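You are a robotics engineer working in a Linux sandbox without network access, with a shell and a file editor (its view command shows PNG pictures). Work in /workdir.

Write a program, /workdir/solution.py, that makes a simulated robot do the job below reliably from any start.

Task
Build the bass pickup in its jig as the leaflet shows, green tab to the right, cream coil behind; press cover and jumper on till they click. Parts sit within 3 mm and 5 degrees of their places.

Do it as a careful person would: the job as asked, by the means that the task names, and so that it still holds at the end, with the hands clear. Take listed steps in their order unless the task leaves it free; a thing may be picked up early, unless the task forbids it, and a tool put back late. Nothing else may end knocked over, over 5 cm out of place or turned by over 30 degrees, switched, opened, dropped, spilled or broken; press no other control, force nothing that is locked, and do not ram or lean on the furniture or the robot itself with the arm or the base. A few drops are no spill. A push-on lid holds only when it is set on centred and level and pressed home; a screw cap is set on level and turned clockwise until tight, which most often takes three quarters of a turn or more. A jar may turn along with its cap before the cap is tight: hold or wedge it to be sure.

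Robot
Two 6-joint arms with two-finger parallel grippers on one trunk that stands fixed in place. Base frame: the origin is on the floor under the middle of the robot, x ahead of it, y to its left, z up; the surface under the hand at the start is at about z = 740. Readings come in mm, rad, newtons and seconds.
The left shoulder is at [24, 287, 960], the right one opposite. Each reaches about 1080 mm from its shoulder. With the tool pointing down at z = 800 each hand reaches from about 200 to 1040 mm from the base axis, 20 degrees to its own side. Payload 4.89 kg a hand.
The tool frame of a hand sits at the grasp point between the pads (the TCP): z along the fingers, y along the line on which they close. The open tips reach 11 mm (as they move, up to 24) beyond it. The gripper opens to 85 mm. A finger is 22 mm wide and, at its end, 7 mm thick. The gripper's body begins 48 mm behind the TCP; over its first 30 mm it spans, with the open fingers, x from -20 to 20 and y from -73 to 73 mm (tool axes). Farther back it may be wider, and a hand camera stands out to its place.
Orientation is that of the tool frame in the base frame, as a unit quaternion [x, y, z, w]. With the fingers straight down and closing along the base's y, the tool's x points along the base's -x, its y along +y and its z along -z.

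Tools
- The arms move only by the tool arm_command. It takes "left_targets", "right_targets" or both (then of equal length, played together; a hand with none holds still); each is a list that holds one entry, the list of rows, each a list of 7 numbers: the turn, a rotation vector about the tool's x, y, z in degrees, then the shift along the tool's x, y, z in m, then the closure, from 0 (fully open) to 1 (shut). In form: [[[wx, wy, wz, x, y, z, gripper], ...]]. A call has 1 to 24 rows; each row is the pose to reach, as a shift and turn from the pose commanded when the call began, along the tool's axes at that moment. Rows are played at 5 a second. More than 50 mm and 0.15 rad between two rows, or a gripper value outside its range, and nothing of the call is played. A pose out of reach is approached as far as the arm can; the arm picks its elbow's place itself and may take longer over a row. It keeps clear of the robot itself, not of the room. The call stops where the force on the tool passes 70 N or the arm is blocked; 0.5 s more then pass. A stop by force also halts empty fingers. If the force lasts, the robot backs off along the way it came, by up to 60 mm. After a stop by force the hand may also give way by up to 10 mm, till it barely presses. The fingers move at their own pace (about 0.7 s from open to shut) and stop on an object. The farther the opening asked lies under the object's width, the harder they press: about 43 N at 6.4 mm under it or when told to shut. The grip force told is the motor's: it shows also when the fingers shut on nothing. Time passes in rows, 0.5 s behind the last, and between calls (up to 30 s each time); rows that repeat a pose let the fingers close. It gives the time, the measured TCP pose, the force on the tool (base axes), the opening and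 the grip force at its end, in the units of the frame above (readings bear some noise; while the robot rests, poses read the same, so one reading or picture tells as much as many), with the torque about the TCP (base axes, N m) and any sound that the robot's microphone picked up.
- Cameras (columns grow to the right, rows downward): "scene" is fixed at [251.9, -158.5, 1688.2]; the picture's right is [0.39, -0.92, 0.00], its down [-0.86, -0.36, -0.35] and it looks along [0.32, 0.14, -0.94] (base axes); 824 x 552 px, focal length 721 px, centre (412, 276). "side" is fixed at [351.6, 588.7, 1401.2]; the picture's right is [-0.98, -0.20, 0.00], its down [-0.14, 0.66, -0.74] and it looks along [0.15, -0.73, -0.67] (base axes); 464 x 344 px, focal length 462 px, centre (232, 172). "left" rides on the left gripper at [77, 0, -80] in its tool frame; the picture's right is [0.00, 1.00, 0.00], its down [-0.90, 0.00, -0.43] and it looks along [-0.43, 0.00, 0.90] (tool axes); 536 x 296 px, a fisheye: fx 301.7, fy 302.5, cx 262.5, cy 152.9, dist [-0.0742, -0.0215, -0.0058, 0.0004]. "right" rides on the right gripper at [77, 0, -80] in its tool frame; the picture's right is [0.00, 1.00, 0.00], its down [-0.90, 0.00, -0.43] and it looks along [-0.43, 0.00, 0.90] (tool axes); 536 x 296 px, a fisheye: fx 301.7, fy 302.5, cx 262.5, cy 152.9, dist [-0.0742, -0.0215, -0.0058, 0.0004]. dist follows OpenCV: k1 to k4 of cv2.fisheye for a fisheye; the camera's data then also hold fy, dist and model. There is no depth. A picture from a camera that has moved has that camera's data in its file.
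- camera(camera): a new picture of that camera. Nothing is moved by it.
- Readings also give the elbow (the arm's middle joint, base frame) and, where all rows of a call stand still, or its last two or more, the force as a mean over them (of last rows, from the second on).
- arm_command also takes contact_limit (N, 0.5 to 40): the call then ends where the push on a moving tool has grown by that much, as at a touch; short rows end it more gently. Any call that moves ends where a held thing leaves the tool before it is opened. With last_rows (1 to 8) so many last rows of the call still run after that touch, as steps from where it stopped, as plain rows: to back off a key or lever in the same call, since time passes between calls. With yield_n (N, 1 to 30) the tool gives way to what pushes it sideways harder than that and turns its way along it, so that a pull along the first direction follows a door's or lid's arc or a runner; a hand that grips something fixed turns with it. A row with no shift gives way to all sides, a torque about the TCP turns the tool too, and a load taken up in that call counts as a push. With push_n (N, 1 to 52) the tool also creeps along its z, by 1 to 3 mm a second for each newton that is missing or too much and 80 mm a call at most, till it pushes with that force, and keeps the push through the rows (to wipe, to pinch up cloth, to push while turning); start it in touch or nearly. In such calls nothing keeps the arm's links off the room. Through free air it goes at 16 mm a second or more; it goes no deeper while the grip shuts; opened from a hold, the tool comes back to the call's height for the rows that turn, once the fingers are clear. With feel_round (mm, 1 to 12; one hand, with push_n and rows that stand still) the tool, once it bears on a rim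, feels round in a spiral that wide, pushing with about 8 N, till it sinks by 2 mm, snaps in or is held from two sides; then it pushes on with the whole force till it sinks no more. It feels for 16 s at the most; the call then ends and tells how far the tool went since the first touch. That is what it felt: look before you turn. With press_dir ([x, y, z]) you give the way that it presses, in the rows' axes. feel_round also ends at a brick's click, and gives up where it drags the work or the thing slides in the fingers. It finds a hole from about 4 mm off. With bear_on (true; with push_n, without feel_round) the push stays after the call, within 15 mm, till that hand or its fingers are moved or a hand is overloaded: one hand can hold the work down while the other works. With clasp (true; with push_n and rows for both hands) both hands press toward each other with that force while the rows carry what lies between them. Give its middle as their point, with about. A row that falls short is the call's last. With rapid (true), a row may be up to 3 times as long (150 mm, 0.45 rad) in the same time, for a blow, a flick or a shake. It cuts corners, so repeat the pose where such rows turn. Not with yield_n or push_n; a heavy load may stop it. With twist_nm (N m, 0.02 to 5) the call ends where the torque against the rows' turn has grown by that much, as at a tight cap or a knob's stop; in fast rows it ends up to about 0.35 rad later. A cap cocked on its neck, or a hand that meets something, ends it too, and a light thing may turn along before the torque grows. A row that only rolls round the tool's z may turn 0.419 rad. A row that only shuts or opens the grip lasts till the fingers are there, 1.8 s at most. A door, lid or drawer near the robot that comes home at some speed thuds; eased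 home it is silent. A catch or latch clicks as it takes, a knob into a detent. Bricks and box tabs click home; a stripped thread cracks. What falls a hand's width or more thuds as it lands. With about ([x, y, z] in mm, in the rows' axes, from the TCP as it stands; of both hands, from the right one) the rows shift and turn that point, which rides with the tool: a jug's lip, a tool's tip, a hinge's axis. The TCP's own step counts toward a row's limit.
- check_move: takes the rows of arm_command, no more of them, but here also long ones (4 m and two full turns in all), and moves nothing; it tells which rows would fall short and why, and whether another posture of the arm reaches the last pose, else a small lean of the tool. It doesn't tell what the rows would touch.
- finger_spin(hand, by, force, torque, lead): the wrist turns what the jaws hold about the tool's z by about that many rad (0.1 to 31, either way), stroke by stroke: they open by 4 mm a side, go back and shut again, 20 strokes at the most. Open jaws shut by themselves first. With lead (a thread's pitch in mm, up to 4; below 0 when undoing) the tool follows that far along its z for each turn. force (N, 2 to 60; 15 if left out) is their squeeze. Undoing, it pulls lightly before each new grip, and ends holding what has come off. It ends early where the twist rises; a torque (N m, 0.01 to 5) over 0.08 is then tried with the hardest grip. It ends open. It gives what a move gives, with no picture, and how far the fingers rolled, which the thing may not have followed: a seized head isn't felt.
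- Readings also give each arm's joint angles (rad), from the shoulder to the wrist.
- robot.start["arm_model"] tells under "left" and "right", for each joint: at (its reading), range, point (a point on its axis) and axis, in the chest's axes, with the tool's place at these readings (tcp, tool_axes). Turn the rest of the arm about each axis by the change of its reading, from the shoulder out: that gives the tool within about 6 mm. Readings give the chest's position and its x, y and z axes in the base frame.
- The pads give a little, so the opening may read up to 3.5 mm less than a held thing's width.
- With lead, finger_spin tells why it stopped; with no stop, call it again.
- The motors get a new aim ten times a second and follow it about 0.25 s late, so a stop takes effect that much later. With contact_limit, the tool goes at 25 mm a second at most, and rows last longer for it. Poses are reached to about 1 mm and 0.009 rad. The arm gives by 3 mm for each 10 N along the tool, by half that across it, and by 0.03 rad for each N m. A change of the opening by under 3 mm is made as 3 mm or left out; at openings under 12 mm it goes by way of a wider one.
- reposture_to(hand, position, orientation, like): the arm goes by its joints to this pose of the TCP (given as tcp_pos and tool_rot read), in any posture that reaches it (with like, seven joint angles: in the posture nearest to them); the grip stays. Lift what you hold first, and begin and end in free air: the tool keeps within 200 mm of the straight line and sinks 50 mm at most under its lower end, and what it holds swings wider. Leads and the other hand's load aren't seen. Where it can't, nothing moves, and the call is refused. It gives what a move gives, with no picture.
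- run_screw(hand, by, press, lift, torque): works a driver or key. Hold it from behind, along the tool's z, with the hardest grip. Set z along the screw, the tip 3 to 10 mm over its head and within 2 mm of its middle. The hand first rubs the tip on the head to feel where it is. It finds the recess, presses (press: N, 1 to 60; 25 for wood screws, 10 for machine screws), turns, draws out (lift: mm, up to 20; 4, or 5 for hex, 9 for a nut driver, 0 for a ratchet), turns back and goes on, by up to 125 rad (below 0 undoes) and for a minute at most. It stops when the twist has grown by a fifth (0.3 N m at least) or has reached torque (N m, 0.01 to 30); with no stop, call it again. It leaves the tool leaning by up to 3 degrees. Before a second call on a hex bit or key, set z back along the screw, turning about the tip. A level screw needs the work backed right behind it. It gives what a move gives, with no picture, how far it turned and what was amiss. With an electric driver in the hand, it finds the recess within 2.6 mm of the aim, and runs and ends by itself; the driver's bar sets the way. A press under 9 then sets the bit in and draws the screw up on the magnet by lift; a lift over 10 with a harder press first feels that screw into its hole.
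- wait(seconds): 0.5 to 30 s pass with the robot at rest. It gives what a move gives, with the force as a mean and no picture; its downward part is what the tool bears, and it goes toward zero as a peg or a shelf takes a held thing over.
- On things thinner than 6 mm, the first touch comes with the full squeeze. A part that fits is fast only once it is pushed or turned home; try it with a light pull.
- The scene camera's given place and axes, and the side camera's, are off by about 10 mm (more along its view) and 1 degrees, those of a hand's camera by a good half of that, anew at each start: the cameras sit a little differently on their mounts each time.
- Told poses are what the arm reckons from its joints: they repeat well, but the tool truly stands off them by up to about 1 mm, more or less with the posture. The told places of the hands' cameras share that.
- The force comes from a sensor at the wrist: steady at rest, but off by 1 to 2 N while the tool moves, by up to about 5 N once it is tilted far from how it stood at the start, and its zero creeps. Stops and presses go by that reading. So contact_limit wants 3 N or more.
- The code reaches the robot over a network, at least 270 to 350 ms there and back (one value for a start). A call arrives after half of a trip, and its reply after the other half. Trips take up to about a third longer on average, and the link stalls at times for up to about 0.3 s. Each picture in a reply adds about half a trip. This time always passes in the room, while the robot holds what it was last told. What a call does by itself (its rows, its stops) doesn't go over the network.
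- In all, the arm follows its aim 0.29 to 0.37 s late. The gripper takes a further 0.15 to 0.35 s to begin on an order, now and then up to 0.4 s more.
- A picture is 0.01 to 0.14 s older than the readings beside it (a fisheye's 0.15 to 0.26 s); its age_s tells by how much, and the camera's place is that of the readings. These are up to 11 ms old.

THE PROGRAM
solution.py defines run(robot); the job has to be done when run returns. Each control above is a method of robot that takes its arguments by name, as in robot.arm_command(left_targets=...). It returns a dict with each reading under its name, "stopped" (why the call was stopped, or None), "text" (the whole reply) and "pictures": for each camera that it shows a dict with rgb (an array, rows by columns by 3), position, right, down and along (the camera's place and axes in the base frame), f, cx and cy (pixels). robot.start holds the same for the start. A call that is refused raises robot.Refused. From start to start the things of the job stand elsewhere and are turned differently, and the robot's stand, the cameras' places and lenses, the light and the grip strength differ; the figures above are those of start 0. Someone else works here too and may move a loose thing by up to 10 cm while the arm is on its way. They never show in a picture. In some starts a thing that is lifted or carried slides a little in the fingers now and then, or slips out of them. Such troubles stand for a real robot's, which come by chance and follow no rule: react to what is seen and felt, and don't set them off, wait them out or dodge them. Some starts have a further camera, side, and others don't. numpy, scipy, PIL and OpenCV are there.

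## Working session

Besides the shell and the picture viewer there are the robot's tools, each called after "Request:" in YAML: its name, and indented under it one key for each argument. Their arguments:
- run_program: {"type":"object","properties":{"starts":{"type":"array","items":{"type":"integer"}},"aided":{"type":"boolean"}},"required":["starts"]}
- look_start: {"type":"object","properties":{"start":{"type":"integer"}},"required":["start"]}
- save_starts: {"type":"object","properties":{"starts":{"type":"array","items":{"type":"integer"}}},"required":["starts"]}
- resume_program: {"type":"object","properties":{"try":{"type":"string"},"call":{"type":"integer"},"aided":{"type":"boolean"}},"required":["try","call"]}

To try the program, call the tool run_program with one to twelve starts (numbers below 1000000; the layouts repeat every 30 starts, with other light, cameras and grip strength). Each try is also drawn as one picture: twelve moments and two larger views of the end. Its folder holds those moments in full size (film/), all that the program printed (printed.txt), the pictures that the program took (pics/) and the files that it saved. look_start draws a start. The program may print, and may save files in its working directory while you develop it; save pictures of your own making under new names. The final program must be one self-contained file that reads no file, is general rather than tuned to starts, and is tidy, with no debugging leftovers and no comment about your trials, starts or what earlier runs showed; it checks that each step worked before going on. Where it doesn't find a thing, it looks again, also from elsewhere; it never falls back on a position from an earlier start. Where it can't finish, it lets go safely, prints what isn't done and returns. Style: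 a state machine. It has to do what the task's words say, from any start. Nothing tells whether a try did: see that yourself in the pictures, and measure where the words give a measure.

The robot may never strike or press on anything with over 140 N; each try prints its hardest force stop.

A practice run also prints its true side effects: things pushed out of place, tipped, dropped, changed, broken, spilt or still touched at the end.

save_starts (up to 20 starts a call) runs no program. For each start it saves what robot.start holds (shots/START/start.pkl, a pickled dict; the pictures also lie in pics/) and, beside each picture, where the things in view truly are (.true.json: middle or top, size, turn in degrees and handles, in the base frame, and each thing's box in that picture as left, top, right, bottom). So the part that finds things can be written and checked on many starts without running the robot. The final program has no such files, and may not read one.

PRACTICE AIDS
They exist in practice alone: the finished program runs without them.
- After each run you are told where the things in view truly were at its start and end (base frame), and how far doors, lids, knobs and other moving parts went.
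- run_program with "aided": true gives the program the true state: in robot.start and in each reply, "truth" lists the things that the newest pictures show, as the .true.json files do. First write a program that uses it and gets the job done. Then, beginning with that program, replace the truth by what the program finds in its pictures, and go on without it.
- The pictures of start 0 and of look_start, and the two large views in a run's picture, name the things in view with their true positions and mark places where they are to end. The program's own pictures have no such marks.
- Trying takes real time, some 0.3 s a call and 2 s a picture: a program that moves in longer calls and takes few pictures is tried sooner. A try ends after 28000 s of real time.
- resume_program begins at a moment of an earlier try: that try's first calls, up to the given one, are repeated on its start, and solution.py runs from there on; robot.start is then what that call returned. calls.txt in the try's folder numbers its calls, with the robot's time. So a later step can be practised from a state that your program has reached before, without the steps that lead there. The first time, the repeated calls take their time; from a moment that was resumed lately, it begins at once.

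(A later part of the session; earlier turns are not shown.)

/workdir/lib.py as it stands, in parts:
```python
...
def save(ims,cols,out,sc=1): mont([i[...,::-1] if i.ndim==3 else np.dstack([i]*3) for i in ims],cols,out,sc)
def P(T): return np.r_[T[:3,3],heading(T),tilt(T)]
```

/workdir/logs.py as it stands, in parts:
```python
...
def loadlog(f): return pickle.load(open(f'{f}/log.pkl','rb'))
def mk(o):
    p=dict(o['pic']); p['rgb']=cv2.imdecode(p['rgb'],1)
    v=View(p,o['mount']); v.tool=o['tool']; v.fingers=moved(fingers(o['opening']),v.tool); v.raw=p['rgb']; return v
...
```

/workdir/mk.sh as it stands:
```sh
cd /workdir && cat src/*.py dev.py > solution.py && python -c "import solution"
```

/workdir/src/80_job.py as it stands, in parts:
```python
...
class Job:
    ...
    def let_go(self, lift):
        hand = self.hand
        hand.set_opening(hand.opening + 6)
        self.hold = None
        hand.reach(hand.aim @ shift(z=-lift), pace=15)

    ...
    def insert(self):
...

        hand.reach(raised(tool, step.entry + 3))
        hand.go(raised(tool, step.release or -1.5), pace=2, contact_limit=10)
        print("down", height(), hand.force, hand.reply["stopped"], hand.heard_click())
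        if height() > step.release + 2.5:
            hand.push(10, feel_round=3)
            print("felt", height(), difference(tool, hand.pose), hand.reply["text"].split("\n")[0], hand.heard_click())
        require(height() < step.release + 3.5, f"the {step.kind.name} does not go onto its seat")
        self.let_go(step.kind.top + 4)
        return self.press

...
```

```bash
cd /workdir && cat src/30_vision.py src/50_jig.py src/70_search.py; cat lib.py logs.py tl.py
```

```text
# ---------------------------------------------------------------- pictures

# Middle and spread of each colour as log brightness, log red/green and log green/blue.
PALETTE = {
    WOOD: ((4.75, 0.26, 0.34), (0.45, 0.055, 0.065)),
    RED: ((4.35, 0.92, 0.07), (0.50, 0.22, 0.14)),
    GREEN: ((4.45, -0.40, 0.28), (0.40, 0.16, 0.11)),
    BRASS: ((5.10, 0.12, 0.40), (0.35, 0.035, 0.07)),
    BLACK: ((3.85, 0.05, 0.03), (0.42, 0.05, 0.06)),
    STEEL: ((4.85, 0.035, 0.025), (0.25, 0.05, 0.06)),
    WHITE: ((5.35, 0.02, 0.03), (0.22, 0.05, 0.06)),
    CREAM: ((5.27, 0.07, 0.18), (0.16, 0.035, 0.05)),
    COPPER: ((3.90, 0.75, 0.70), (0.40, 0.20, 0.24)),
    SLATE: ((4.52, -0.045, -0.045), (0.33, 0.035, 0.045)),
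}
# The other colours that a surface takes on in glare or shade, and how much they count.
LOOKS = {
    BLACK: {STEEL: 0.5},
    GREY: {BLACK: 1.0, STEEL: 1.0},
    STEEL: {WHITE: 1.0, BLACK: 0.5},
    WHITE: {STEEL: 1.0, CREAM: 1.0},
    CREAM: {WHITE: 1.0},
    BRASS: {CREAM: 1.0, WHITE: 1.0},
}


def tones(rgb):
    logs = np.log(rgb + 12.0)
    return np.stack([logs.mean(-1), logs[..., 0] - logs[..., 1], logs[..., 1] - logs[..., 2]], -1)


class View:
    """One picture of a hand camera, with the camera's place."""

    def __init__(self, picture, mount=np.zeros(6)):
        u, _, vt = np.linalg.svd(np.array([picture[name] for name in ("right", "down", "along")]).T)
        self.told = frame(picture["position"], u @ vt)
        self.remount(mount)
        self.focal = np.array([picture["f"], picture["fy"]])
        self.centre = np.array([picture["cx"], picture["cy"]])
        self.distortion = np.r_[picture["dist"][::-1], 1.0]
        self.rgb = cv2.GaussianBlur(picture["rgb"].astype(np.float32), (0, 0), 0.7)
        self.size = np.array(self.rgb.shape[1::-1])
        self.tones = tones(self.rgb)
        self.tones -= self._wood_tone() - np.float32(PALETTE[WOOD][0])
        self.colours = self._classify()
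        self.tool, self.fingers = None, []

    def remount(self, mount):
        self.pose = self.told @ nudge(mount)
        self.origin = self.pose[:3, 3]
        return self

    def _wood_tone(self):
        """The bench's tone in this picture, which tells the exposure and the colour cast."""
        samples, middle = self.tones[::4, ::4].reshape(-1, 3), np.float32(PALETTE[WOOD][0])
        for reach in (0.17, 0.12, 0.08, 0.06):
            wooden = (np.linalg.norm(samples[:, 1:] - middle[1:], axis=1) < reach) & (samples[:, 0] > 4)
            if wooden.sum() > 200:
                middle = np.median(samples[wooden], axis=0)
        return middle

    def _classify(self):
        shares = np.zeros(self.rgb.shape[:2] + (HIDDEN + 1,), np.float32)
        for colour, (middle, spread) in PALETTE.items():
            miss = (((self.tones - np.float32(middle)) / np.float32(spread)) ** 2).sum(-1)
            shares[..., colour] = (1 + miss / 8) ** -5.5 / np.prod(spread)
        mixing = np.eye(HIDDEN + 1, dtype=np.float32)
        for colour, looks in LOOKS.items():
            mixing[list(looks), colour] = list(looks.values())
        return shares / shares.sum(-1, keepdims=True) @ mixing

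    def project(self, points):
        local = (points - self.origin) @ self.pose[:3, :3]
        aside = np.hypot(local[..., 0], local[..., 1]) + 1e-9
        off_axis = np.arctan2(aside, local[..., 2])
        scale = off_axis * np.polyval(self.distortion, np.minimum(off_axis, 1.2) ** 2) / aside
        return local[..., :2] * scale[..., None] * self.focal + self.centre

    def rays(self, pixels):
        flat = (np.asarray(pixels, float) - self.centre) / self.focal
        radius = off_axis = np.linalg.norm(flat, axis=-1, keepdims=True)
        for _ in range(10):
            off_axis = radius / np.polyval(self.distortion, np.minimum(off_axis, 1.2) ** 2)
        return np.concatenate([unit(flat) * np.sin(off_axis), np.cos(off_axis)], -1) @ self.pose[:3, :3].T

    def on_level(self, pixels, height):
        rays = self.rays(pixels)
        return self.origin + rays * (height - self.origin[2]) / np.minimum(rays[..., 2:], -0.05)

    def shows(self, pixels, margin=2):
        inside = ((pixels > margin) & (pixels < self.size - 1 - margin)).all(-1)
        return inside & (np.linalg.norm((pixels - self.centre) / self.focal, axis=-1) < 0.87)

    def blobs(self, share, smallest):
        """Middle pixel and area of each patch in which the share is above a half."""
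        count, _, stats, middles = cv2.connectedComponentsWithStats((share > 0.5).astype(np.uint8))
        return [(middles[k], stats[k, 4]) for k in range(1, count) if stats[k, 4] >= smallest]


def sample(image, pixels):
    pixels = pixels.astype(np.float32)
    return cv2.remap(image, pixels[..., 0], pixels[..., 1], cv2.INTER_CUBIC, borderMode=cv2.BORDER_REPLICATE)


class Edges:
    """The colour edges that a model should show in a view, and the picture's edges near each."""

    def __init__(self, view, model, pose, reach, others=()):
        self.view = view
        solids = moved(model, pose)
        self._predict(solids, solids + view.fingers + list(others))
        self.points = apply(inverse(pose), self.points)
        self.offsets, self.strengths = np.zeros((2, len(self.points), 3))
        if len(self.points):
            self._search(reach)

    def _predict(self, solids, scene):
        view = self.view
        points = np.vstack([solid.points for solid in solids if solid.colour != HIDDEN])
        tangents = np.vstack([solid.tangents for solid in solids if solid.colour != HIDDEN])
        sight = points - view.origin
        ranges = np.linalg.norm(sight, axis=1)
        across = np.cross(unit(sight), tangents)
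        keep = view.shows(view.project(points), 4) & (np.linalg.norm(across, axis=1) > 0.3)
        keep[keep] = cast(scene, view.origin, unit(sight[keep]))[0] > ranges[keep] - 0.6
        points, sight, across, tangents = points[keep], sight[keep], unit(across[keep]), tangents[keep]
        sides = [cast(scene, view.origin, unit(sight + k * across))[1] for k in (-0.1, 0.1, -0.8, 0.8)]
        keep = (sides[0] != sides[1]) & (np.array(sides) != HIDDEN).all(0)
        keep &= ((sides[0] == sides[2]) | (sides[2] != sides[1])) & ((sides[1] == sides[3]) | (sides[3] != sides[0]))
        self.points, self.before, self.after = points[keep], sides[0][keep], sides[1][keep]
        self.pixels = view.project(self.points)
        self.normals = unit(view.project(self.points + 0.1 * tangents[keep]) - self.pixels)[:, ::-1] * (1, -1)
        sense = ((view.project(self.points + 0.1 * across[keep]) - self.pixels) * self.normals).sum(1)
        self.normals *= np.sign(sense)[:, None]

    def _search(self, reach):
        view, rows = self.view, np.arange(len(self.points))[:, None]
        steps = np.arange(-reach - 2, reach + 2.1, 0.5)
        lines = self.pixels[:, None] + self.normals[:, None] * steps[:, None]
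        rgb = sample(view.rgb, lines)
        change = rgb[:, 5:-3] - rgb[:, 3:-5]
        slope = np.hypot(change.mean(-1), 2.5 * change.std(-1))
        level = (rgb[:, 8:] + rgb[:, :-8]).mean(-1) / 2 + 30
        nearest = np.clip(np.round(lines), 0, view.size - 1).astype(int)
        shares = [view.colours[nearest[..., 1], nearest[..., 0], side[:, None]] for side in (self.before, self.after)]
        lead = shares[0] - shares[1]
        darker = 3 * (rgb[:, :-8] - rgb[:, 8:]).mean(-1) / level
        darker *= ((self.after == HOLE) * 1.0 - (self.before == HOLE))[:, None]
        belief = np.clip(1.5 * np.maximum(lead[:, :-8] - lead[:, 8:], darker), 0, 1)
        score = belief * np.clip(slope / level / 0.08, 0, 1) * view.shows(lines[:, 4:-4])
        left, middle, right = slope[:, :-2], slope[:, 1:-1], slope[:, 2:]
        score = score[:, 1:-1] * ((middle > left) & (middle >= right))
        places = steps[5:-5] + 0.25 * (right - left) / np.maximum(2 * middle - left - right, 1e-6)
        best = np.argsort(-score, axis=1)[:, :3]
        self.strengths = score[rows, best]
        self.offsets = np.where(self.strengths > 0, places[rows, best], 0)

    def displacement(self, pose):
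        return ((self.view.project(apply(pose, self.points)) - self.pixels) * self.normals).sum(1)


def align(edges, displacements, spreads, start, reach):
    """The numbers, near zero within their spreads, that best lay the predicted edges on the seen ones.

    Also gives how well each edge point is matched, from 0 to 1.
    """
    offsets, strengths = (np.vstack([getattr(e, name) for e in edges]) for name in ("offsets", "strengths"))
    rows, numbers, prior = np.arange(len(offsets)), np.array(start, float), np.diag(np.asarray(spreads, float) ** -2)
    now = displacements(numbers)
    slopes = np.stack([(displacements(numbers + step) - now) / 0.01 for step in 0.01 * np.eye(len(numbers))], 1)
    for width in np.geomspace(max(reach / 2, 1), 0.8, 12):
        misses = offsets - (now + slopes @ (numbers - start))[:, None]
        weights = strengths / (1 + (misses / width) ** 2) ** 2
        best = weights.argmax(1)
        weighted = slopes.T * weights[rows, best] / width ** 2
        numbers += np.linalg.solve(weighted @ slopes + prior, weighted @ misses[rows, best] - prior @ numbers)
    return numbers, (strengths * np.exp(-(misses / 1.5) ** 2)).max(1)


def fit(model, guess, views, spreads, reach=8, others=()):
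    """The model's pose that best explains the views, and the share of its edges that is seen there.

    spreads tell how far it may be from the guess along and about its own axes (mm, degrees).
    """
    numbers, match = np.zeros(6), 0.0
    for span in (reach, min(reach, 5), 3):
        pose = guess @ nudge(numbers)
        edges = [Edges(view, model, pose, span, others) for view in views]
        if sum(len(e.points) for e in edges) < 8:
            return guess, 0.0
        numbers, matched = align(
            edges, lambda n: np.concatenate([e.displacement(guess @ nudge(n)) for e in edges]), spreads, numbers, span)
        match = matched.mean()
    return guess @ nudge(numbers), match


# ---------------------------------------------------------------- finding the jig

STOP_MIDDLES = np.array([(48.0 * sx, 25.0 * sy, 3.0) for sx, sy in CORNERS])


def spot_jig(view, height):
    """The jig's rough pose and the pixels of its four red corner stops, if the view shows them."""
    pixels = np.array([pixel for pixel, _ in view.blobs(view.colours[..., RED], 25)]).reshape(-1, 2)
    spots = view.on_level(pixels, height + 3)[:, :2] @ (1, 1j)
    pattern = STOP_MIDDLES[:, :2] @ (1, 1j)
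    best, least = None, 4.0
    for a, b in itertools.permutations(spots, 2):
        middle, twist = (a + b) / 2, (a - b) / (pattern[0] - pattern[2])
        gaps = np.abs(middle + twist * pattern[:, None] - spots)
        if 0.8 < abs(twist) < 1.25 and -twist.imag > abs(twist.real) and gaps.min(1).max() < least:
            least = gaps.min(1).max()
            best = frame((middle.real, middle.imag, height), rot("z", np.angle(twist, deg=True))), pixels[gaps.argmin(1)]
    return best


def calibrate(views, height, height_spread):
    """The camera's offset on its mount and the jig's pose, from views of the empty jig."""
    spotted = [(view, found) for view in views if (found := spot_jig(view, height))]
    require(len(spotted) >= 5, "the jig's corner stops are not all in view")
    guess = spotted[0][1][0]
    spreads = np.array([50, 50, height_spread, 0.03, 0.03, 10, 20, 20, 30, 2, 2, 2])

    def misses(numbers):
        stops = apply(guess @ nudge(numbers), STOP_MIDDLES)
        return np.r_[np.ravel([view.remount(numbers[6:]).project(stops) - pixels for view, (_, pixels) in spotted]),
                     numbers / spreads]

    numbers = least_squares(misses, np.zeros(12), loss="soft_l1").x
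    for reach in (5, 3, 3):
        edges = [Edges(view.remount(numbers[6:]), JIG, guess @ nudge(numbers), reach) for view in views]

        def displacements(trial):
            for e in edges:
                e.view.remount(trial[6:])
            return np.concatenate([e.displacement(guess @ nudge(trial)) for e in edges])

        numbers, matched = align(edges, displacements, spreads, numbers, reach)
    require(matched.mean() > 0.5, "the views of the jig do not agree")
    return numbers[6:], guess @ nudge(numbers)




# ---------------------------------------------------------------- searching the bench

# Heights over the bench of all that a part may rest on: the bench, the tray, its rails or the rack, the jig.
SUPPORTS = np.array([0.0, 4.0, 11.0, BOARD_HEIGHT])
CELL = 1.5


class BenchMap:
    """The colours of the bench from above, blended from many views; sharp for all that lies at the height asked."""

    def __init__(self, views, jig, hidden=()):
        self.views, self.bench = views, jig @ shift(z=-BOARD_HEIGHT)
        self.cells = np.stack(np.meshgrid(np.arange(-330, 330, CELL), np.arange(-270, 200, CELL)), -1)
        self.weights = [self._weights(view, list(hidden)) for view in views]
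        self.layers = {}
        self.area = self._bench_area()

    @staticmethod
    def _weights(view, hidden):
        """How much each pixel counts: more the more steeply it looks down, nothing where the bench is hidden."""
        pixels = np.stack(np.meshgrid(*(np.arange(1, size, 3) for size in view.size)), -1)
        rays = view.rays(pixels)
        free = np.isinf(cast(view.fingers + hidden, view.origin, rays.reshape(-1, 3))[0]).reshape(rays.shape[:2])
        free = cv2.erode((free & view.shows(pixels)).astype(np.uint8), np.ones((3, 3)))
        weights = free * np.clip(-rays[..., 2] - 0.6, 0, 1) ** 2
        return cv2.resize(weights.astype(np.float32), tuple(map(int, view.size)))

    def _bench_area(self):
        """The cells within the outline of the wooden top."""
        wood = cv2.erode((self.layer(WOOD, 0) > 0.5).astype(np.uint8), np.ones((13, 13)))
        area = np.zeros_like(wood)
        if wood.any():
            cv2.fillConvexPoly(area, cv2.convexHull(cv2.findNonZero(wood)), 1)
        return cv2.dilate(area, np.ones((19, 19)))

    def layer(self, colour, height):
        if (colour, height) not in self.layers:
            coarse = self.cells[::8, ::8]
            points = apply(self.bench, np.dstack([coarse, np.full(coarse.shape[:2], height)]))
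            rows, columns = np.indices(self.cells.shape[:2], np.float32) / 8
            total = np.zeros(self.cells.shape[:2] + (2,), np.float32)
            for view, weights in zip(self.views, self.weights):
                pixels = cv2.remap(view.project(points).astype(np.float32), columns, rows, cv2.INTER_LINEAR)
                weighted = np.dstack([view.colours[..., colour] * weights, weights])
                total += cv2.remap(weighted, pixels, None, cv2.INTER_LINEAR)
            self.layers[colour, height] = total[..., 0] / (total[..., 1] + 1e-3)
        return self.layers[colour, height]

    @staticmethod
    def _templates(marks, degrees):
        span = int(max(np.hypot(*np.add(np.abs(mark.middle), mark.half_size)) for mark in marks) / CELL) + 5
        places = np.stack(np.meshgrid(*[np.arange(-span, span + 1) * CELL] * 2), -1) @ rot("z", degrees)[:2, :2]
        templates = {}
        for mark in marks:
            beyond = np.abs(places - mark.middle) - mark.half_size + mark.radius
            outside = np.linalg.norm(np.maximum(beyond, 0), axis=-1) + np.minimum(beyond.max(-1), 0) - mark.radius
            patch, band = np.clip(0.5 - outside / CELL, 0, 1), np.clip(2.2 - np.abs(outside - 4) / CELL, 0, 1)
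            template = mark.weight * patch / patch.sum() - mark.contrast * band / band.sum()
            templates[mark.colour] = templates.get(mark.colour, 0) + template.astype(np.float32)
        return templates

    def sightings(self, kind, headings, supports, most, least_score):
        """The places where the map looks most like that kind of thing, the best first."""
        scores, choices = np.zeros(self.cells.shape[:2]), np.zeros(self.cells.shape)
        for degrees in headings:
            templates = self._templates(kind.marks, degrees)
            for support in supports:
                score = self.area * sum(cv2.filter2D(self.layer(colour, support + kind.top), -1, template)
                                        for colour, template in templates.items())
                choices[score > scores] = degrees, support
                scores = np.maximum(scores, score)
        found = []
        while len(found) < most and scores.max() > least_score:
            peak = np.unravel_index(scores.argmax(), scores.shape)
            degrees, support = choices[peak]
            found.append(Thing(kind, self.bench @ shift(*self.cells[peak], support) @ turn("z", degrees), scores[peak]))
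            scores[np.linalg.norm(self.cells - self.cells[peak], axis=-1) < max(12, 0.6 * kind.model[0].radius)] = 0
        return found

    def best_views(self, thing, count):
        middle = apply(thing.pose, (0, 0, thing.kind.top))
        merits = [sample(weights, np.clip(view.project(middle), 0, view.size)[None, None])[0, 0]
                  for view, weights in zip(self.views, self.weights)]
        return [self.views[k] for k in np.argsort(merits)[::-1][:count] if merits[k] > 0.002]


def refine(thing, views, bench_height, reach, others=()):
    """The thing at the pose that the views show; its quality is the share of its edges that is seen."""
    kind = thing.kind
    spin = 0.01 if kind.period == ROUND else 6
    lean = 8 if kind.may_tilt else 0.02
    pose, match = fit(kind.model, thing.pose, views, (4, 4, 5, lean, lean, spin), reach, others)
    if kind.may_tilt:
        pose, match = fit(kind.model, pose, views, (4, 4, 5, lean, lean, spin), reach, others)
    misses = bench_height + SUPPORTS - pose[2, 3]
    miss = misses[np.abs(misses).argmin()]
    if tilt(pose) < 2.5 and abs(miss) < 2:
        level = frame(pose[:3, 3] + (0, 0, miss), rot("z", heading(pose)))
        pose, match = fit(kind.model, level, views, (2, 2, 0.1, 0.02, 0.02, spin), 4, others)
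    return Thing(kind, pose, match)


def find_fixtures(views, jig):
    """The leaflet, the rack and the tray, as far as they are seen."""
    bench = BenchMap(views, jig)
    return [thing for kind in (STANDING_LEAFLET, POLE_RACK, PARTS_TRAY)
            for thing in bench.sightings(kind, np.arange(-6, 6.1, 1), [0], 1, 0.3)]


def find_parts(views, jig, wanted, hidden):
    """The loose parts, with the poles last and the surest first. wanted lists the kind of each part that is to be found."""
    bench = BenchMap(views, jig, hidden)
    candidates = []
    for kind in SOUGHT_KINDS:
        if kind.when_upright() in wanted:
            headings = [0] if kind.period == ROUND else np.arange(0, kind.period, 7.5)
            for sighting in bench.sightings(kind, headings, SUPPORTS, 6 + wanted.count(kind), 0.3):
                if seen_in := bench.best_views(sighting, 4):
                    thing = refine(sighting, seen_in, bench.bench[2, 3], 6)
                    candidates.append(Thing(kind, thing.pose, thing.quality * sighting.quality))
    found, wanted = [], list(wanted)
    for thing in sorted(candidates, key=lambda c: (c.kind.when_upright() is STANDING_POLE, -c.quality)):
        if thing.quality > 0.15 and thing.kind.when_upright() in wanted and not any(map(thing.overlaps, found)):
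            found.append(thing)
            wanted.remove(thing.kind.when_upright())
    return found
import glob,pickle,sys,time,json
for _f in sorted(glob.glob('/workdir/src/*.py')): exec(compile(open(_f).read(),_f,'exec'))
np.set_printoptions(suppress=True,precision=2,linewidth=170)
from mont import mont
COL={ANY:(0,0,0),WOOD:(120,90,60),RED:(255,0,0),GREEN:(0,255,0),BRASS:(255,220,0),BLACK:(20,20,20),GREY:(0,0,0),STEEL:(0,255,255),CREAM:(255,200,220),COPPER:(255,110,0),SLATE:(60,60,255),WHITE:(255,255,255),HOLE:(0,0,0),HIDDEN:(0,0,0)}
def classim(v): return (v.colours@np.array([COL[k] for k in range(HIDDEN+1)],np.float32)).astype(np.uint8)
def draw(v,model,pose,sc=4,others=(),pad=12,crop=True,im=None):
    e=Edges(v,model,pose,3,others)
    base=(255*(np.clip(v.rgb,0,255)/255)**0.75).astype(np.uint8)
    if im is None: im=cv2.resize(base,None,fx=sc,fy=sc,interpolation=cv2.INTER_CUBIC)
    m=(e.strengths*np.exp(-(e.offsets/1.5)**2)).max(1) if len(e.points) else []
    for p,w in zip(e.pixels,m):
        q=((p+0.5)*sc-0.5).round().astype(int); im[q[1]:q[1]+2,q[0]:q[0]+2]=(0,255,0) if w>0.4 else (255,0,255)
    if crop:
        px=v.project(np.vstack([s.points for s in moved(model,pose)]))
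        a=np.clip(px.min(0)-pad,0,v.size-20).astype(int)*sc; b=np.clip(px.max(0)+pad,20,v.size).astype(int)*sc
        im=im[a[1]:b[1],a[0]:b[0]]
    return im
def save(ims,cols,out,sc=1): mont([i[...,::-1] if i.ndim==3 else np.dstack([i]*3) for i in ims],cols,out,sc)
def P(T): return np.r_[T[:3,3],heading(T),tilt(T)]
from lib import *
from tl import things
NAME={'base plate':'brass base plate','bar magnet':'bar magnet','black coil':'black wound coil','cream coil':'cream wound coil','pole piece':'steel pole piece','lying pole piece':'steel pole piece','cover':'black pickup cover','jumper':'red jumper','lying jumper':'red jumper'}
def loadlog(f): return pickle.load(open(f'{f}/log.pkl','rb'))
def mk(o):
    p=dict(o['pic']); p['rgb']=cv2.imdecode(p['rgb'],1)
    v=View(p,o['mount']); v.tool=o['tool']; v.fingers=moved(fingers(o['opening']),v.tool); v.raw=p['rgb']; return v
def judge(th,T):
    best=None
    for t in T:
        if t['name']!=NAME[th.kind.name] or (t['tilt']==90)!=('lying' in th.kind.name): continue
        c=apply(th.pose,(10,0,12.5)) if th.kind is BASE_PLATE else apply(th.pose,(0,0,(t['foot_top_z'][1]-t['foot_top_z'][0])/2))
        d=c-t['centre']; a=(heading(th.pose)-t['yaw']+th.kind.period/2)%th.kind.period-th.kind.period/2
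        if th.kind.period==ROUND: a=0
        if np.linalg.norm(d[:2])<4: best=np.r_[d,a,tilt(th.pose)-t['tilt']%90]
    return best
import json,glob,pickle
def things(s):
    out={}
    for f in glob.glob(f'shots/{s}/pics/*.true.json'):
        for t in json.load(open(f))['things']:
            out[(t['name'],tuple(t['centre']))]=t
    return list(out.values())
if __name__=='__main__':
  for s in range(30):
    T=things(s)
    print('---',s)
    for n in ['brass base plate','bar magnet','cream wound coil','black wound coil','black pickup cover','red jumper']:
        for t in T:
            if t['name']==n: print('  ',n[:12],[int(x) for x in t['centre']],t['yaw'],t['tilt'],t['foot_top_z'],end='|')
    print()
    print('   poles',[(int(t['centre'][0]),int(t['centre'][1]),int(t['centre'][2]),t['tilt']) if t['tilt'] or t['centre'][2]!=751 else (int(t['centre'][0]),int(t['centre'][1])) for t in T if 'pole' in t['name']])
```

```bash
cd /workdir && python - <<'E'
import re
s=open('src/80_job.py').read()
s=s.replace("""        self.let_go(step.kind.top + 4)
        return self.press""","""        self.let_go(22)
        return self.press""")
open('src/80_job.py','w').write(s)
E
sh mk.sh
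```

```text
(no output)
```

Request:
run_program:
  starts: [16]
  aided: true

```text
start 16: the program ran to its end; ended at 551 s after 286 calls; force stops 0; side effects: bp coil1 is still touched; bp pole4 is still touched; picture: runs/012_start16/film.png
truly, at the start (base frame, mm): brass base plate middle [557.0, 188.0, 763.0], turned -90.0 degrees; bar magnet middle [491.0, 196.0, 753.0], turned -90.0 degrees; cream wound coil middle [641.0, -132.0, 746.0], turned 114.0 degrees; black wound coil middle [576.0, -184.0, 746.0], turned -99.0 degrees; steel pole piece middle [378.0, 26.0, 751.0], turned -70.0 degrees; steel pole piece middle [505.0, -136.0, 751.0], turned -5.0 degrees; steel pole piece middle [649.0, 84.0, 751.0], turned -142.0 degrees; steel pole piece middle [540.0, -81.0, 751.0], turned -171.0 degrees; steel pole piece middle [450.0, -205.0, 751.0], turned -6.0 degrees; steel pole piece middle [392.0, 201.0, 751.0], turned -163.0 degrees; steel pole piece middle [494.0, 124.0, 751.0], turned -5.0 degrees; steel pole piece middle [509.0, -262.0, 751.0], turned -52.0 degrees; black pickup cover middle [644.0, 181.0, 750.0], turned 88.0 degrees; red jumper middle [626.0, -245.0, 746.0], turned 21.0 degrees; pickup leaflet middle [796.0, 10.0, 873.0], turned -90.0 degrees; white polish bottle middle [449.0, 373.0, 788.0], turned -90.0 degrees
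truly, at the end (base frame, mm): brass base plate middle [585.0, 0.0, 766.0], turned -90.0 degrees; bar magnet middle [584.0, 11.0, 762.0], turned -90.0 degrees; cream wound coil middle [595.0, 10.0, 771.0], turned 90.0 degrees; black wound coil middle [573.0, 10.0, 771.0], turned -90.0 degrees; steel pole piece middle [378.0, 26.0, 751.0], turned -70.0 degrees; steel pole piece middle [505.0, -136.0, 751.0], turned -5.0 degrees; steel pole piece middle [649.0, 84.0, 751.0], turned -142.0 degrees; steel pole piece middle [540.0, -81.0, 751.0], turned -171.0 degrees; steel pole piece middle [573.0, 38.0, 777.0], turned -175.0 degrees; steel pole piece middle [485.0, 52.0, 751.0], turned -150.0 degrees; steel pole piece middle [494.0, 124.0, 751.0], turned -5.0 degrees; steel pole piece middle [485.0, -30.0, 751.0], turned -53.0 degrees; black pickup cover middle [644.0, 181.0, 750.0], turned 88.0 degrees; red jumper middle [626.0, -245.0, 746.0], turned 21.0 degrees; pickup leaflet middle [796.0, 10.0, 873.0], turned -90.0 degrees; brass bush middle [411.0, -520.0, 757.0], turned -90.0 degrees
Setback: the pole piece has shifted in the fingers
Setback: the pole piece does not go onto its seat
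Setback: the pole piece has shifted in the fingers
Setback: the pole piece does not go onto its seat
```

```bash
cd /workdir && cat runs/012_start16/dev.txt | cut -c1-260 | sed -n 5,90p
```

```text
-- choose None
-- approach base plate
-- grasp base plate
-- insert base plate
hold [-0.33  0.14  0.38  0.17 -0.3  -0.14] 0.83 [-0.38  0.12  0.5   0.98 -0.38 -0.1 ] 0.84
hold [-0.05 -0.01  0.23  0.11  0.02 -0.01] 0.84 [-0.06 -0.02  0.38  0.6   0.16 -0.  ] 0.85
stack [-0.2   0.11  0.01 -0.   -0.    0.03] 0.79
down 0.85 [-1.6  0.7  4.2] None False
-- press base plate
touch 0.20 False
stack [ 0.33  0.12  0.16 -0.   -0.01  0.  ] 0.77
-- choose base plate
-- approach bar magnet
-- grasp bar magnet
-- insert bar magnet
hold [ 0.04 -0.25  0.1   0.02 -0.16 -0.05] 0.60 [ 1.12 -0.18 -2.19  0.16 -2.59 -0.18] 0.62
hold [ 0.04 -0.02  0.09  0.01 -0.16 -0.2 ] 0.55 [ 0.86 -0.01 -1.66  0.06 -2.15 -0.21] 0.54
stack [-0.58 -0.05  0.03  0.   -0.   -0.16] 0.71
down 2.11 [-2.   0.2  7.3] None False
-- press bar magnet
touch 3.14 False
stack [-0.18  0.37  0.06 -0.   -0.    0.06] 0.77
-- choose bar magnet
-- approach black coil
-- grasp black coil
-- insert black coil
hold [ 0.07 -0.04  0.31 -0.02 -0.25 -0.08] 0.77 [-0.38  0.03  0.85  0.26 -0.07 -0.04] 0.77
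hold [-0.13 -0.05  0.11  0.04 -0.07  0.08] 0.77 [-1.25 -0.03  1.46  0.18  0.82  0.2 ] 0.77
stack [-0.19 -0.37  0.02 -0.   -0.    0.27] 0.75
down 2.68 [-2.1 -1.8  8.5] None False
felt 2.88 [ 0.08  1.19 -2.88 -0.11 -0.08  0.33] clock: 235.2 False
-- press black coil
touch 2.96 False
stack [ 0.59 -0.65  0.05 -0.    0.    0.16] 0.67
-- choose black coil
-- approach cream coil
-- grasp cream coil
-- insert cream coil
hold [ 0.41 -0.22  0.41  0.05 -0.16 -0.25] 0.80 [-0.38 -0.13  1.47  0.23  0.59 -0.3 ] 0.82
hold [-0.14 -0.    0.21  0.06  0.11 -0.  ] 0.83 [-0.92  0.07  1.24  0.12  0.91 -0.05] 0.84
stack [-0.22 -0.42  0.1   0.   -0.    0.45] 0.75
down 14.69 [ 0.8 -0.9  0.6] stopped in row 7 (right hand): the force on the tool changed by as much as was asked; the commanded pose now lies on the row's line, as far along as the tool got False
felt 9.59 [ 0.31 -0.32 -9.59 -0.43 -0.05  0.11] clock: 273.5 False
-- press cream coil
touch 2.91 False
stack [-0.44 -0.33  0.15 -0.   -0.    0.3 ] 0.56
-- choose cream coil
-- approach pole piece
-- grasp pole piece
-- insert pole piece
hold [0. 0. 0. 0. 0. 0.] 0.00 [0. 0. 0. 0. 0. 0.] 0.00
Setback: the pole piece has shifted in the fingers
-- recover pole piece
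-- survey pole piece
-- choose pole piece
-- approach pole piece
-- grasp pole piece
-- insert pole piece
hold [ 0.27 -0.17  0.    0.03  0.    0.  ] 0.90 [ 0.35 -0.12  0.07  0.25 -0.37  0.  ] 0.90
hold [-0.06 -0.03 -0.    0.01 -0.    0.  ] 0.67 [0. 0. 0. 0. 0. 0.] 0.00
stack [ 1.32 -0.32  0.03 -0.    0.    0.31] 0.50
down 9.27 [-2.1  0.5  9. ] None False
felt 9.77 [ 1.58 -0.65 -9.77 -0.85 -0.3  -0.05] clock: 389.3 False
Setback: the pole piece does not go onto its seat
-- recover pole piece
-- survey pole piece
-- choose pole piece
-- approach pole piece
-- grasp pole piece
-- insert pole piece
hold [0. 0. 0. 0. 0. 0.] 0.00 [0. 0. 0. 0. 0. 0.] 0.00
Setback: the pole piece has shifted in the fingers
-- recover pole piece
-- survey pole piece
-- choose pole piece
-- approach pole piece
-- grasp pole piece
-- insert pole piece
hold [ 0.28 -0.12  0.    0.02  0.    0.  ] 0.94 [ 0.26 -0.07  0.12  0.16 -0.15  0.  ] 0.94
hold [ 0.06 -0.09  0.    0.02  0.   -0.  ] 0.82 [ 0.11 -0.07  0.02  0.14 -0.18 -0.  ] 0.76
stack [-0.64 -0.36  0.07 -0.   -0.   -0.27] 0.56
down 8.63 [-1.1  0.4  7.5] None False
felt 9.03 [ 1.59  1.13 -9.03  1.58 -0.19 -0.14] clock: 550.4 False
Setback: the pole piece does not go onto its seat
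```

View /workdir/runs/012_start16/film.png

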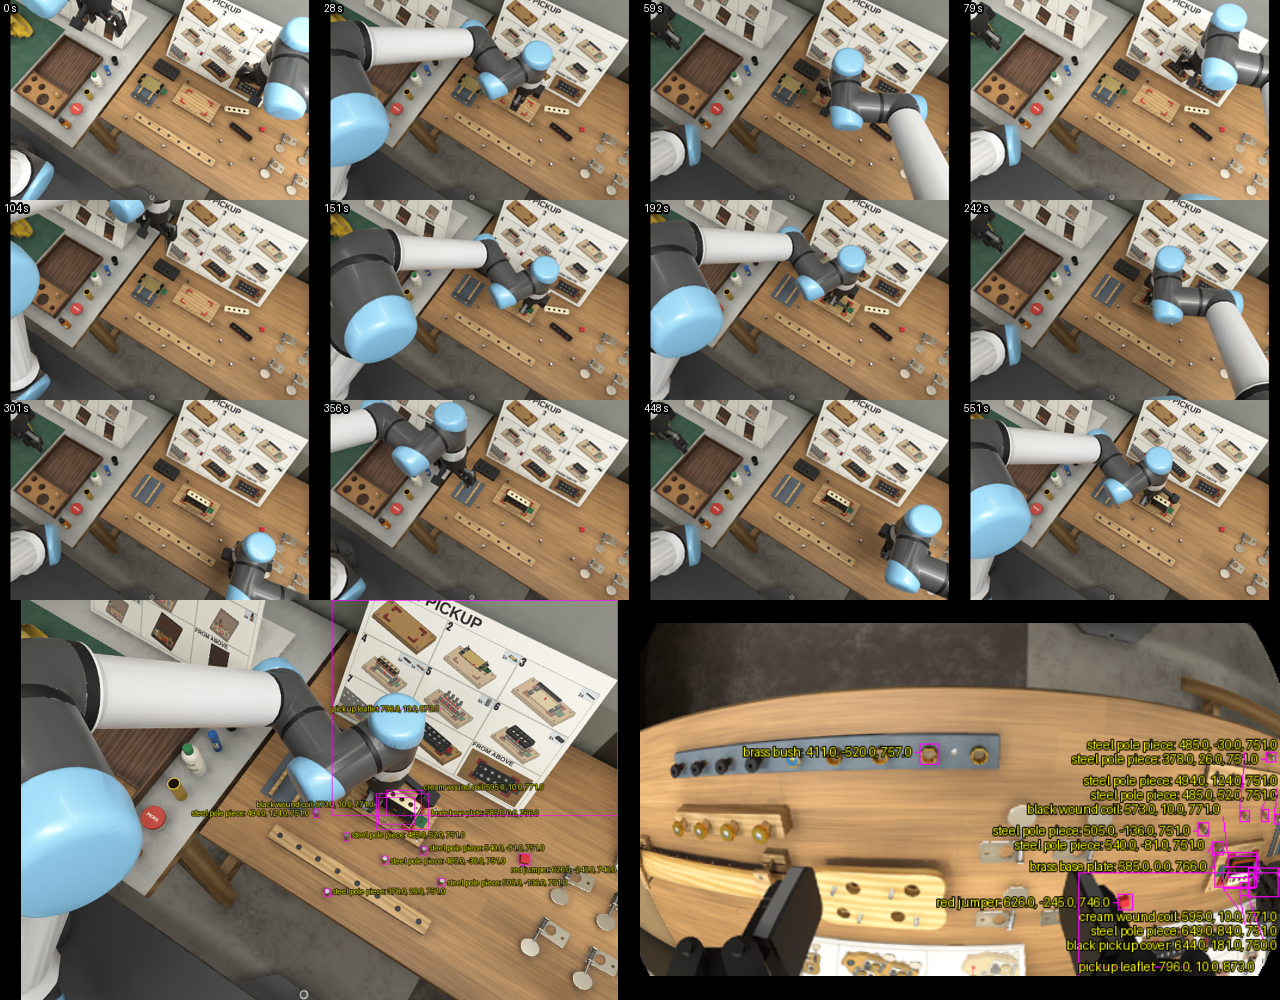

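```bash
cd /workdir && cat > t14.py <<'E'
from logs import *
L=loadlog(sys.argv[1])
for i,o in enumerate(L): 
    if i>=38: print(i,o['tags'],o['side'],P(o['tool']),o['opening'])
E
python t14.py runs/012_start16 | head -30
```

```text
38 ['insert', 'run', 'run'] right [575.21   9.88 828.09 -90.17 179.93] 21.1
39 ['insert', 'run', 'run'] right [575.15  10.05 814.26 -89.67 179.92] 21.1
40 ['press', 'run', 'run'] right [575.53   9.65 842.86 -90.11 179.76] 40.2
41 ['look_closely', 'approach', 'run'] right [622.23 -85.7  846.83 -66.5  179.67] 34.7
42 ['look_closely', 'approach', 'run'] right [ 642.42 -131.78  812.4   -66.48  179.68] 34.7
43 ['insert', 'run', 'run'] right [594.8   10.57 830.15 -89.73 179.49] 21.1
44 ['insert', 'run', 'run'] right [596.69  10.33 814.82 -89.72 179.79] 21.1
45 ['press', 'run', 'run'] right [596.56   9.41 842.92 -89.79 179.56] 40.2
46 ['look_closely', 'approach', 'run'] right [ 437.92 -154.93  845.8   -75.55  179.88] 22.6
47 ['look_closely', 'approach', 'run'] right [ 450.53 -203.96  812.91  -74.99  179.63] 22.6
48 ['insert', 'run', 'run'] right [574.08  39.15 830.14 -89.59 179.74] 9.8
49 ['survey', 'run', 'run'] right [ 684.96  -95.23  922.74 -179.95  174.91] 85.0
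50 ['survey', 'run', 'run'] right [ 684.52 -245.26  924.01  179.65  174.96] 85.0
51 ['survey', 'run', 'run'] right [ 584.56 -244.65  923.81 -179.85  175.04] 85.0
52 ['survey', 'run', 'run'] right [584.5  -94.44 923.36 179.98 175.01] 85.0
53 ['survey', 'run', 'run'] right [484.87 -94.29 923.83 179.97 175.06] 85.0
54 ['survey', 'run', 'run'] right [ 485.17 -243.93  924.12 -179.87  175.06] 85.0
55 ['survey', 'run', 'run'] left [685.59  55.17 924.34 179.91 175.05] 85.0
56 ['survey', 'run', 'run'] left [685.89 204.68 923.76 179.78 174.98] 85.0
57 ['survey', 'run', 'run'] left [ 586.14  204.47  924.72 -179.77  174.95] 85.0
58 ['survey', 'run', 'run'] left [585.88  54.56 923.71 179.77 175.18] 85.0
59 ['survey', 'run', 'run'] left [ 485.23   55.55  925.06 -179.84  174.81] 85.0
60 ['survey', 'run', 'run'] left [486.16 205.58 924.15 179.98 174.96] 85.0
61 ['look_closely', 'approach', 'run'] left [380.28 152.59 846.92  74.75 179.8 ] 23.8
62 ['look_closely', 'approach', 'run'] left [393.57 201.48 811.96  74.74 179.93] 23.8
63 ['insert', 'run', 'run'] left [573.85  36.86 830.11  90.21 179.92] 9.4
64 ['insert', 'run', 'run'] left [574.23  38.27 816.89  90.2  179.93] 9.4
65 ['survey', 'run', 'run'] left [ 635.98  115.41  923.99 -179.76  174.98] 85.0
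66 ['survey', 'run', 'run'] left [635.8  265.19 923.8  179.86 174.98] 85.0
67 ['survey', 'run', 'run'] left [537.02 264.87 924.96 179.96 175.19] 85.0
```

```bash
cd /workdir && cat > t14.py <<'E'
from logs import *
L=loadlog(sys.argv[1])
for i,o in enumerate(L): 
    if 25<=i<38: print(i,o['tags'],o['side'],P(o['tool']),o['opening'])
ims=[]
for i in map(int,sys.argv[2:]):
    v=mk(L[i]); ims.append(cv2.resize((255*(v.raw/255)**0.75).astype(np.uint8)[:,130:400],None,fx=2.6,fy=2.6,interpolation=cv2.INTER_CUBIC))
save(ims,2,'v/a.png')
E
python t14.py runs/012_start16 32 33 34 35
```

```text
25 ['survey', 'run', 'run'] left [456.86 235.6  924.19 179.87 174.69] 85.0
26 ['look_closely', 'approach', 'run'] left [557.81 106.94 849.39  89.77 179.73] 39.4
27 ['look_closely', 'approach', 'run'] left [557.88 156.27 816.15  89.73 179.84] 39.4
28 ['insert', 'run', 'run'] left [584.58 -31.59 813.81  89.77 179.6 ] 25.4
29 ['insert', 'run', 'run'] left [586.27 -31.66 799.11  89.79 179.73] 25.4
30 ['press', 'run', 'run'] left [585.51  10.11 826.09  89.82 179.73] 40.2
31 ['look_closely', 'approach', 'run'] left [491.83 145.94 847.21  89.81 179.64] 26.1
32 ['look_closely', 'approach', 'run'] left [491.35 195.83 811.8   89.81 179.61] 26.1
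33 ['insert', 'run', 'run'] left [586.57   9.91 807.27  89.75 179.88] 11.7
34 ['insert', 'run', 'run'] left [585.95   9.56 793.61  89.75 179.91] 11.7
35 ['press', 'run', 'run'] left [585.38   9.07 831.71  89.82 179.74] 40.2
36 ['look_closely', 'approach', 'run'] right [ 584.01 -133.89  845.68  -98.71  179.7 ] 35.1
37 ['look_closely', 'approach', 'run'] right [ 576.32 -183.26  812.17  -98.74  179.59] 35.1
```

View /workdir/v/a.png

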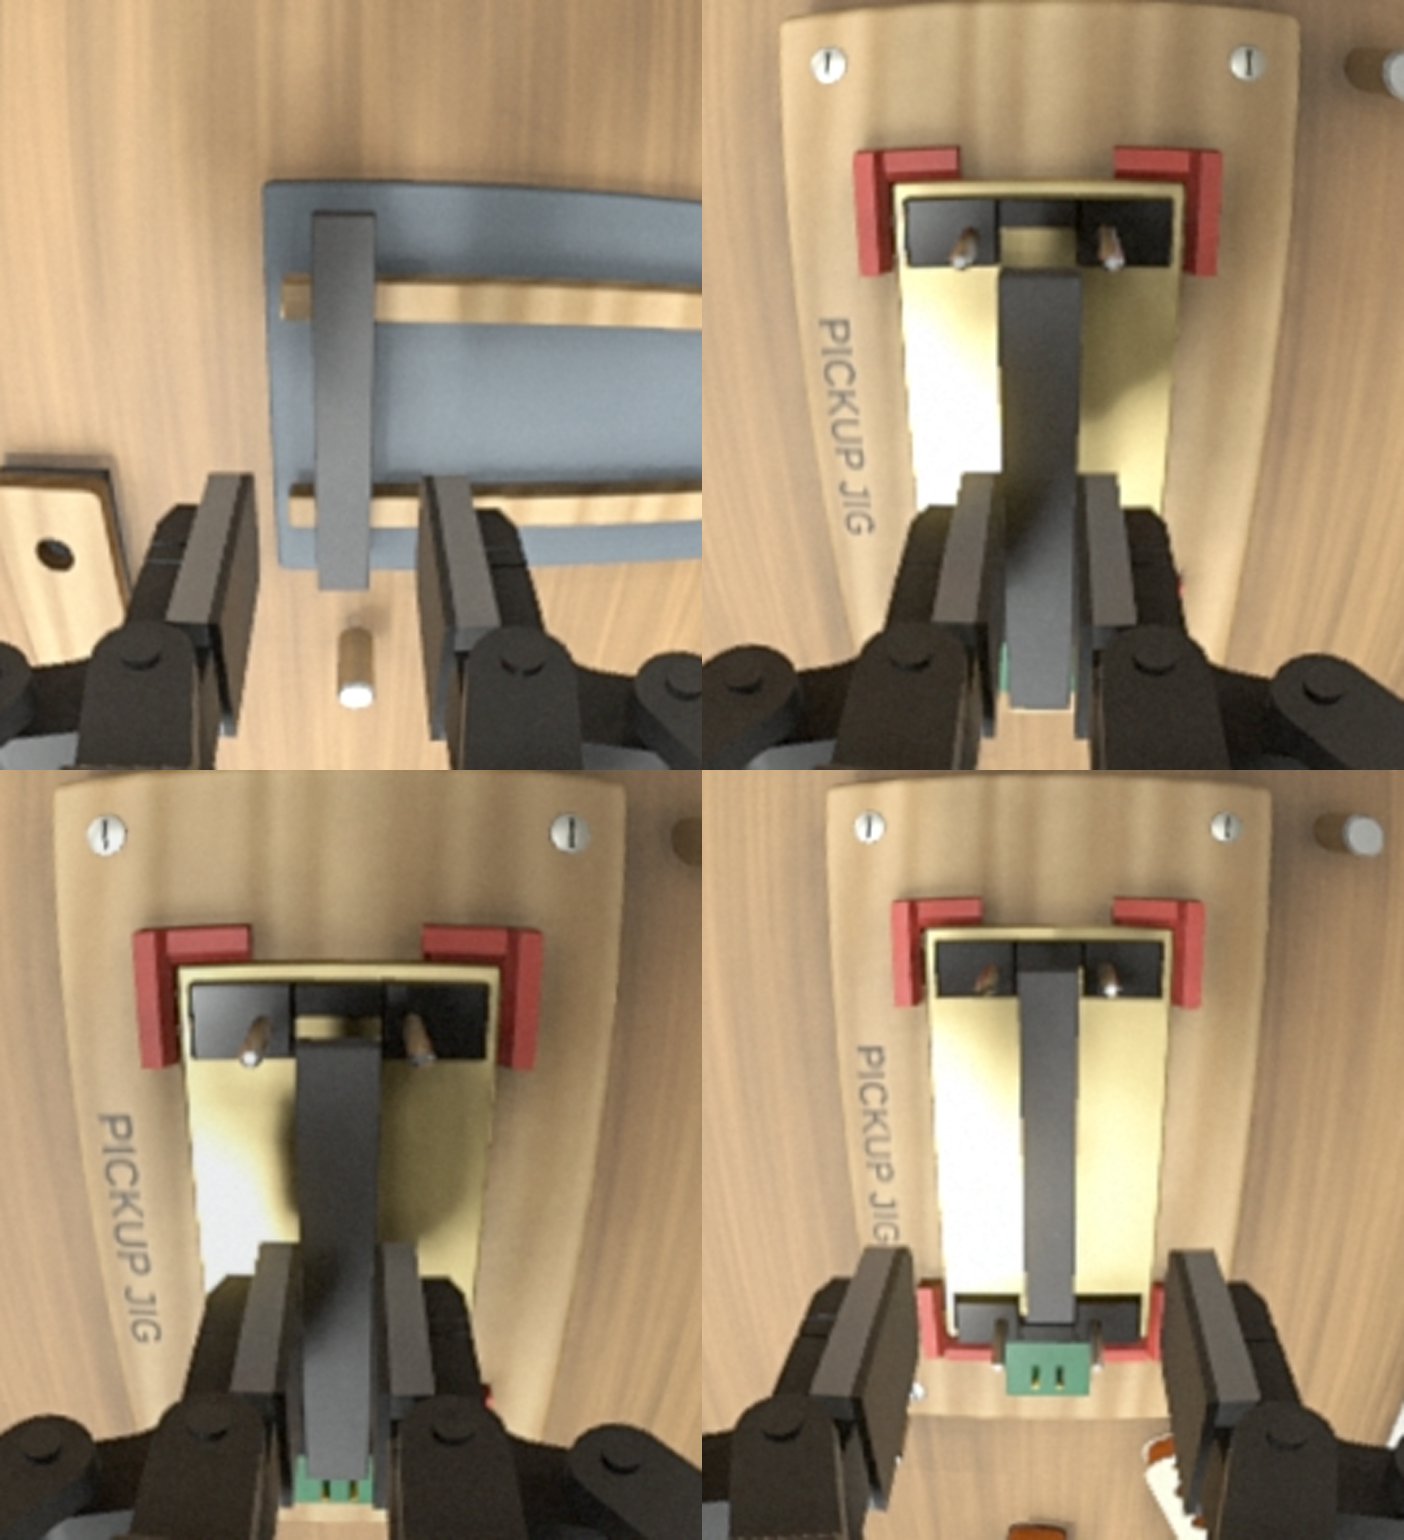

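```bash
cd /workdir && cat > t14.py <<'E'
from logs import *
L=loadlog(sys.argv[1])
ims=[]
for i in map(int,sys.argv[2:]):
    v=mk(L[i]); ims.append(cv2.resize((255*(v.raw/255)**0.75).astype(np.uint8)[110:260,185:345],None,fx=4.4,fy=4.4,interpolation=cv2.INTER_CUBIC))
save(ims,2,'v/a.png')
E
python t14.py runs/012_start16 48 63 64 44
```

```text
(no output)
```

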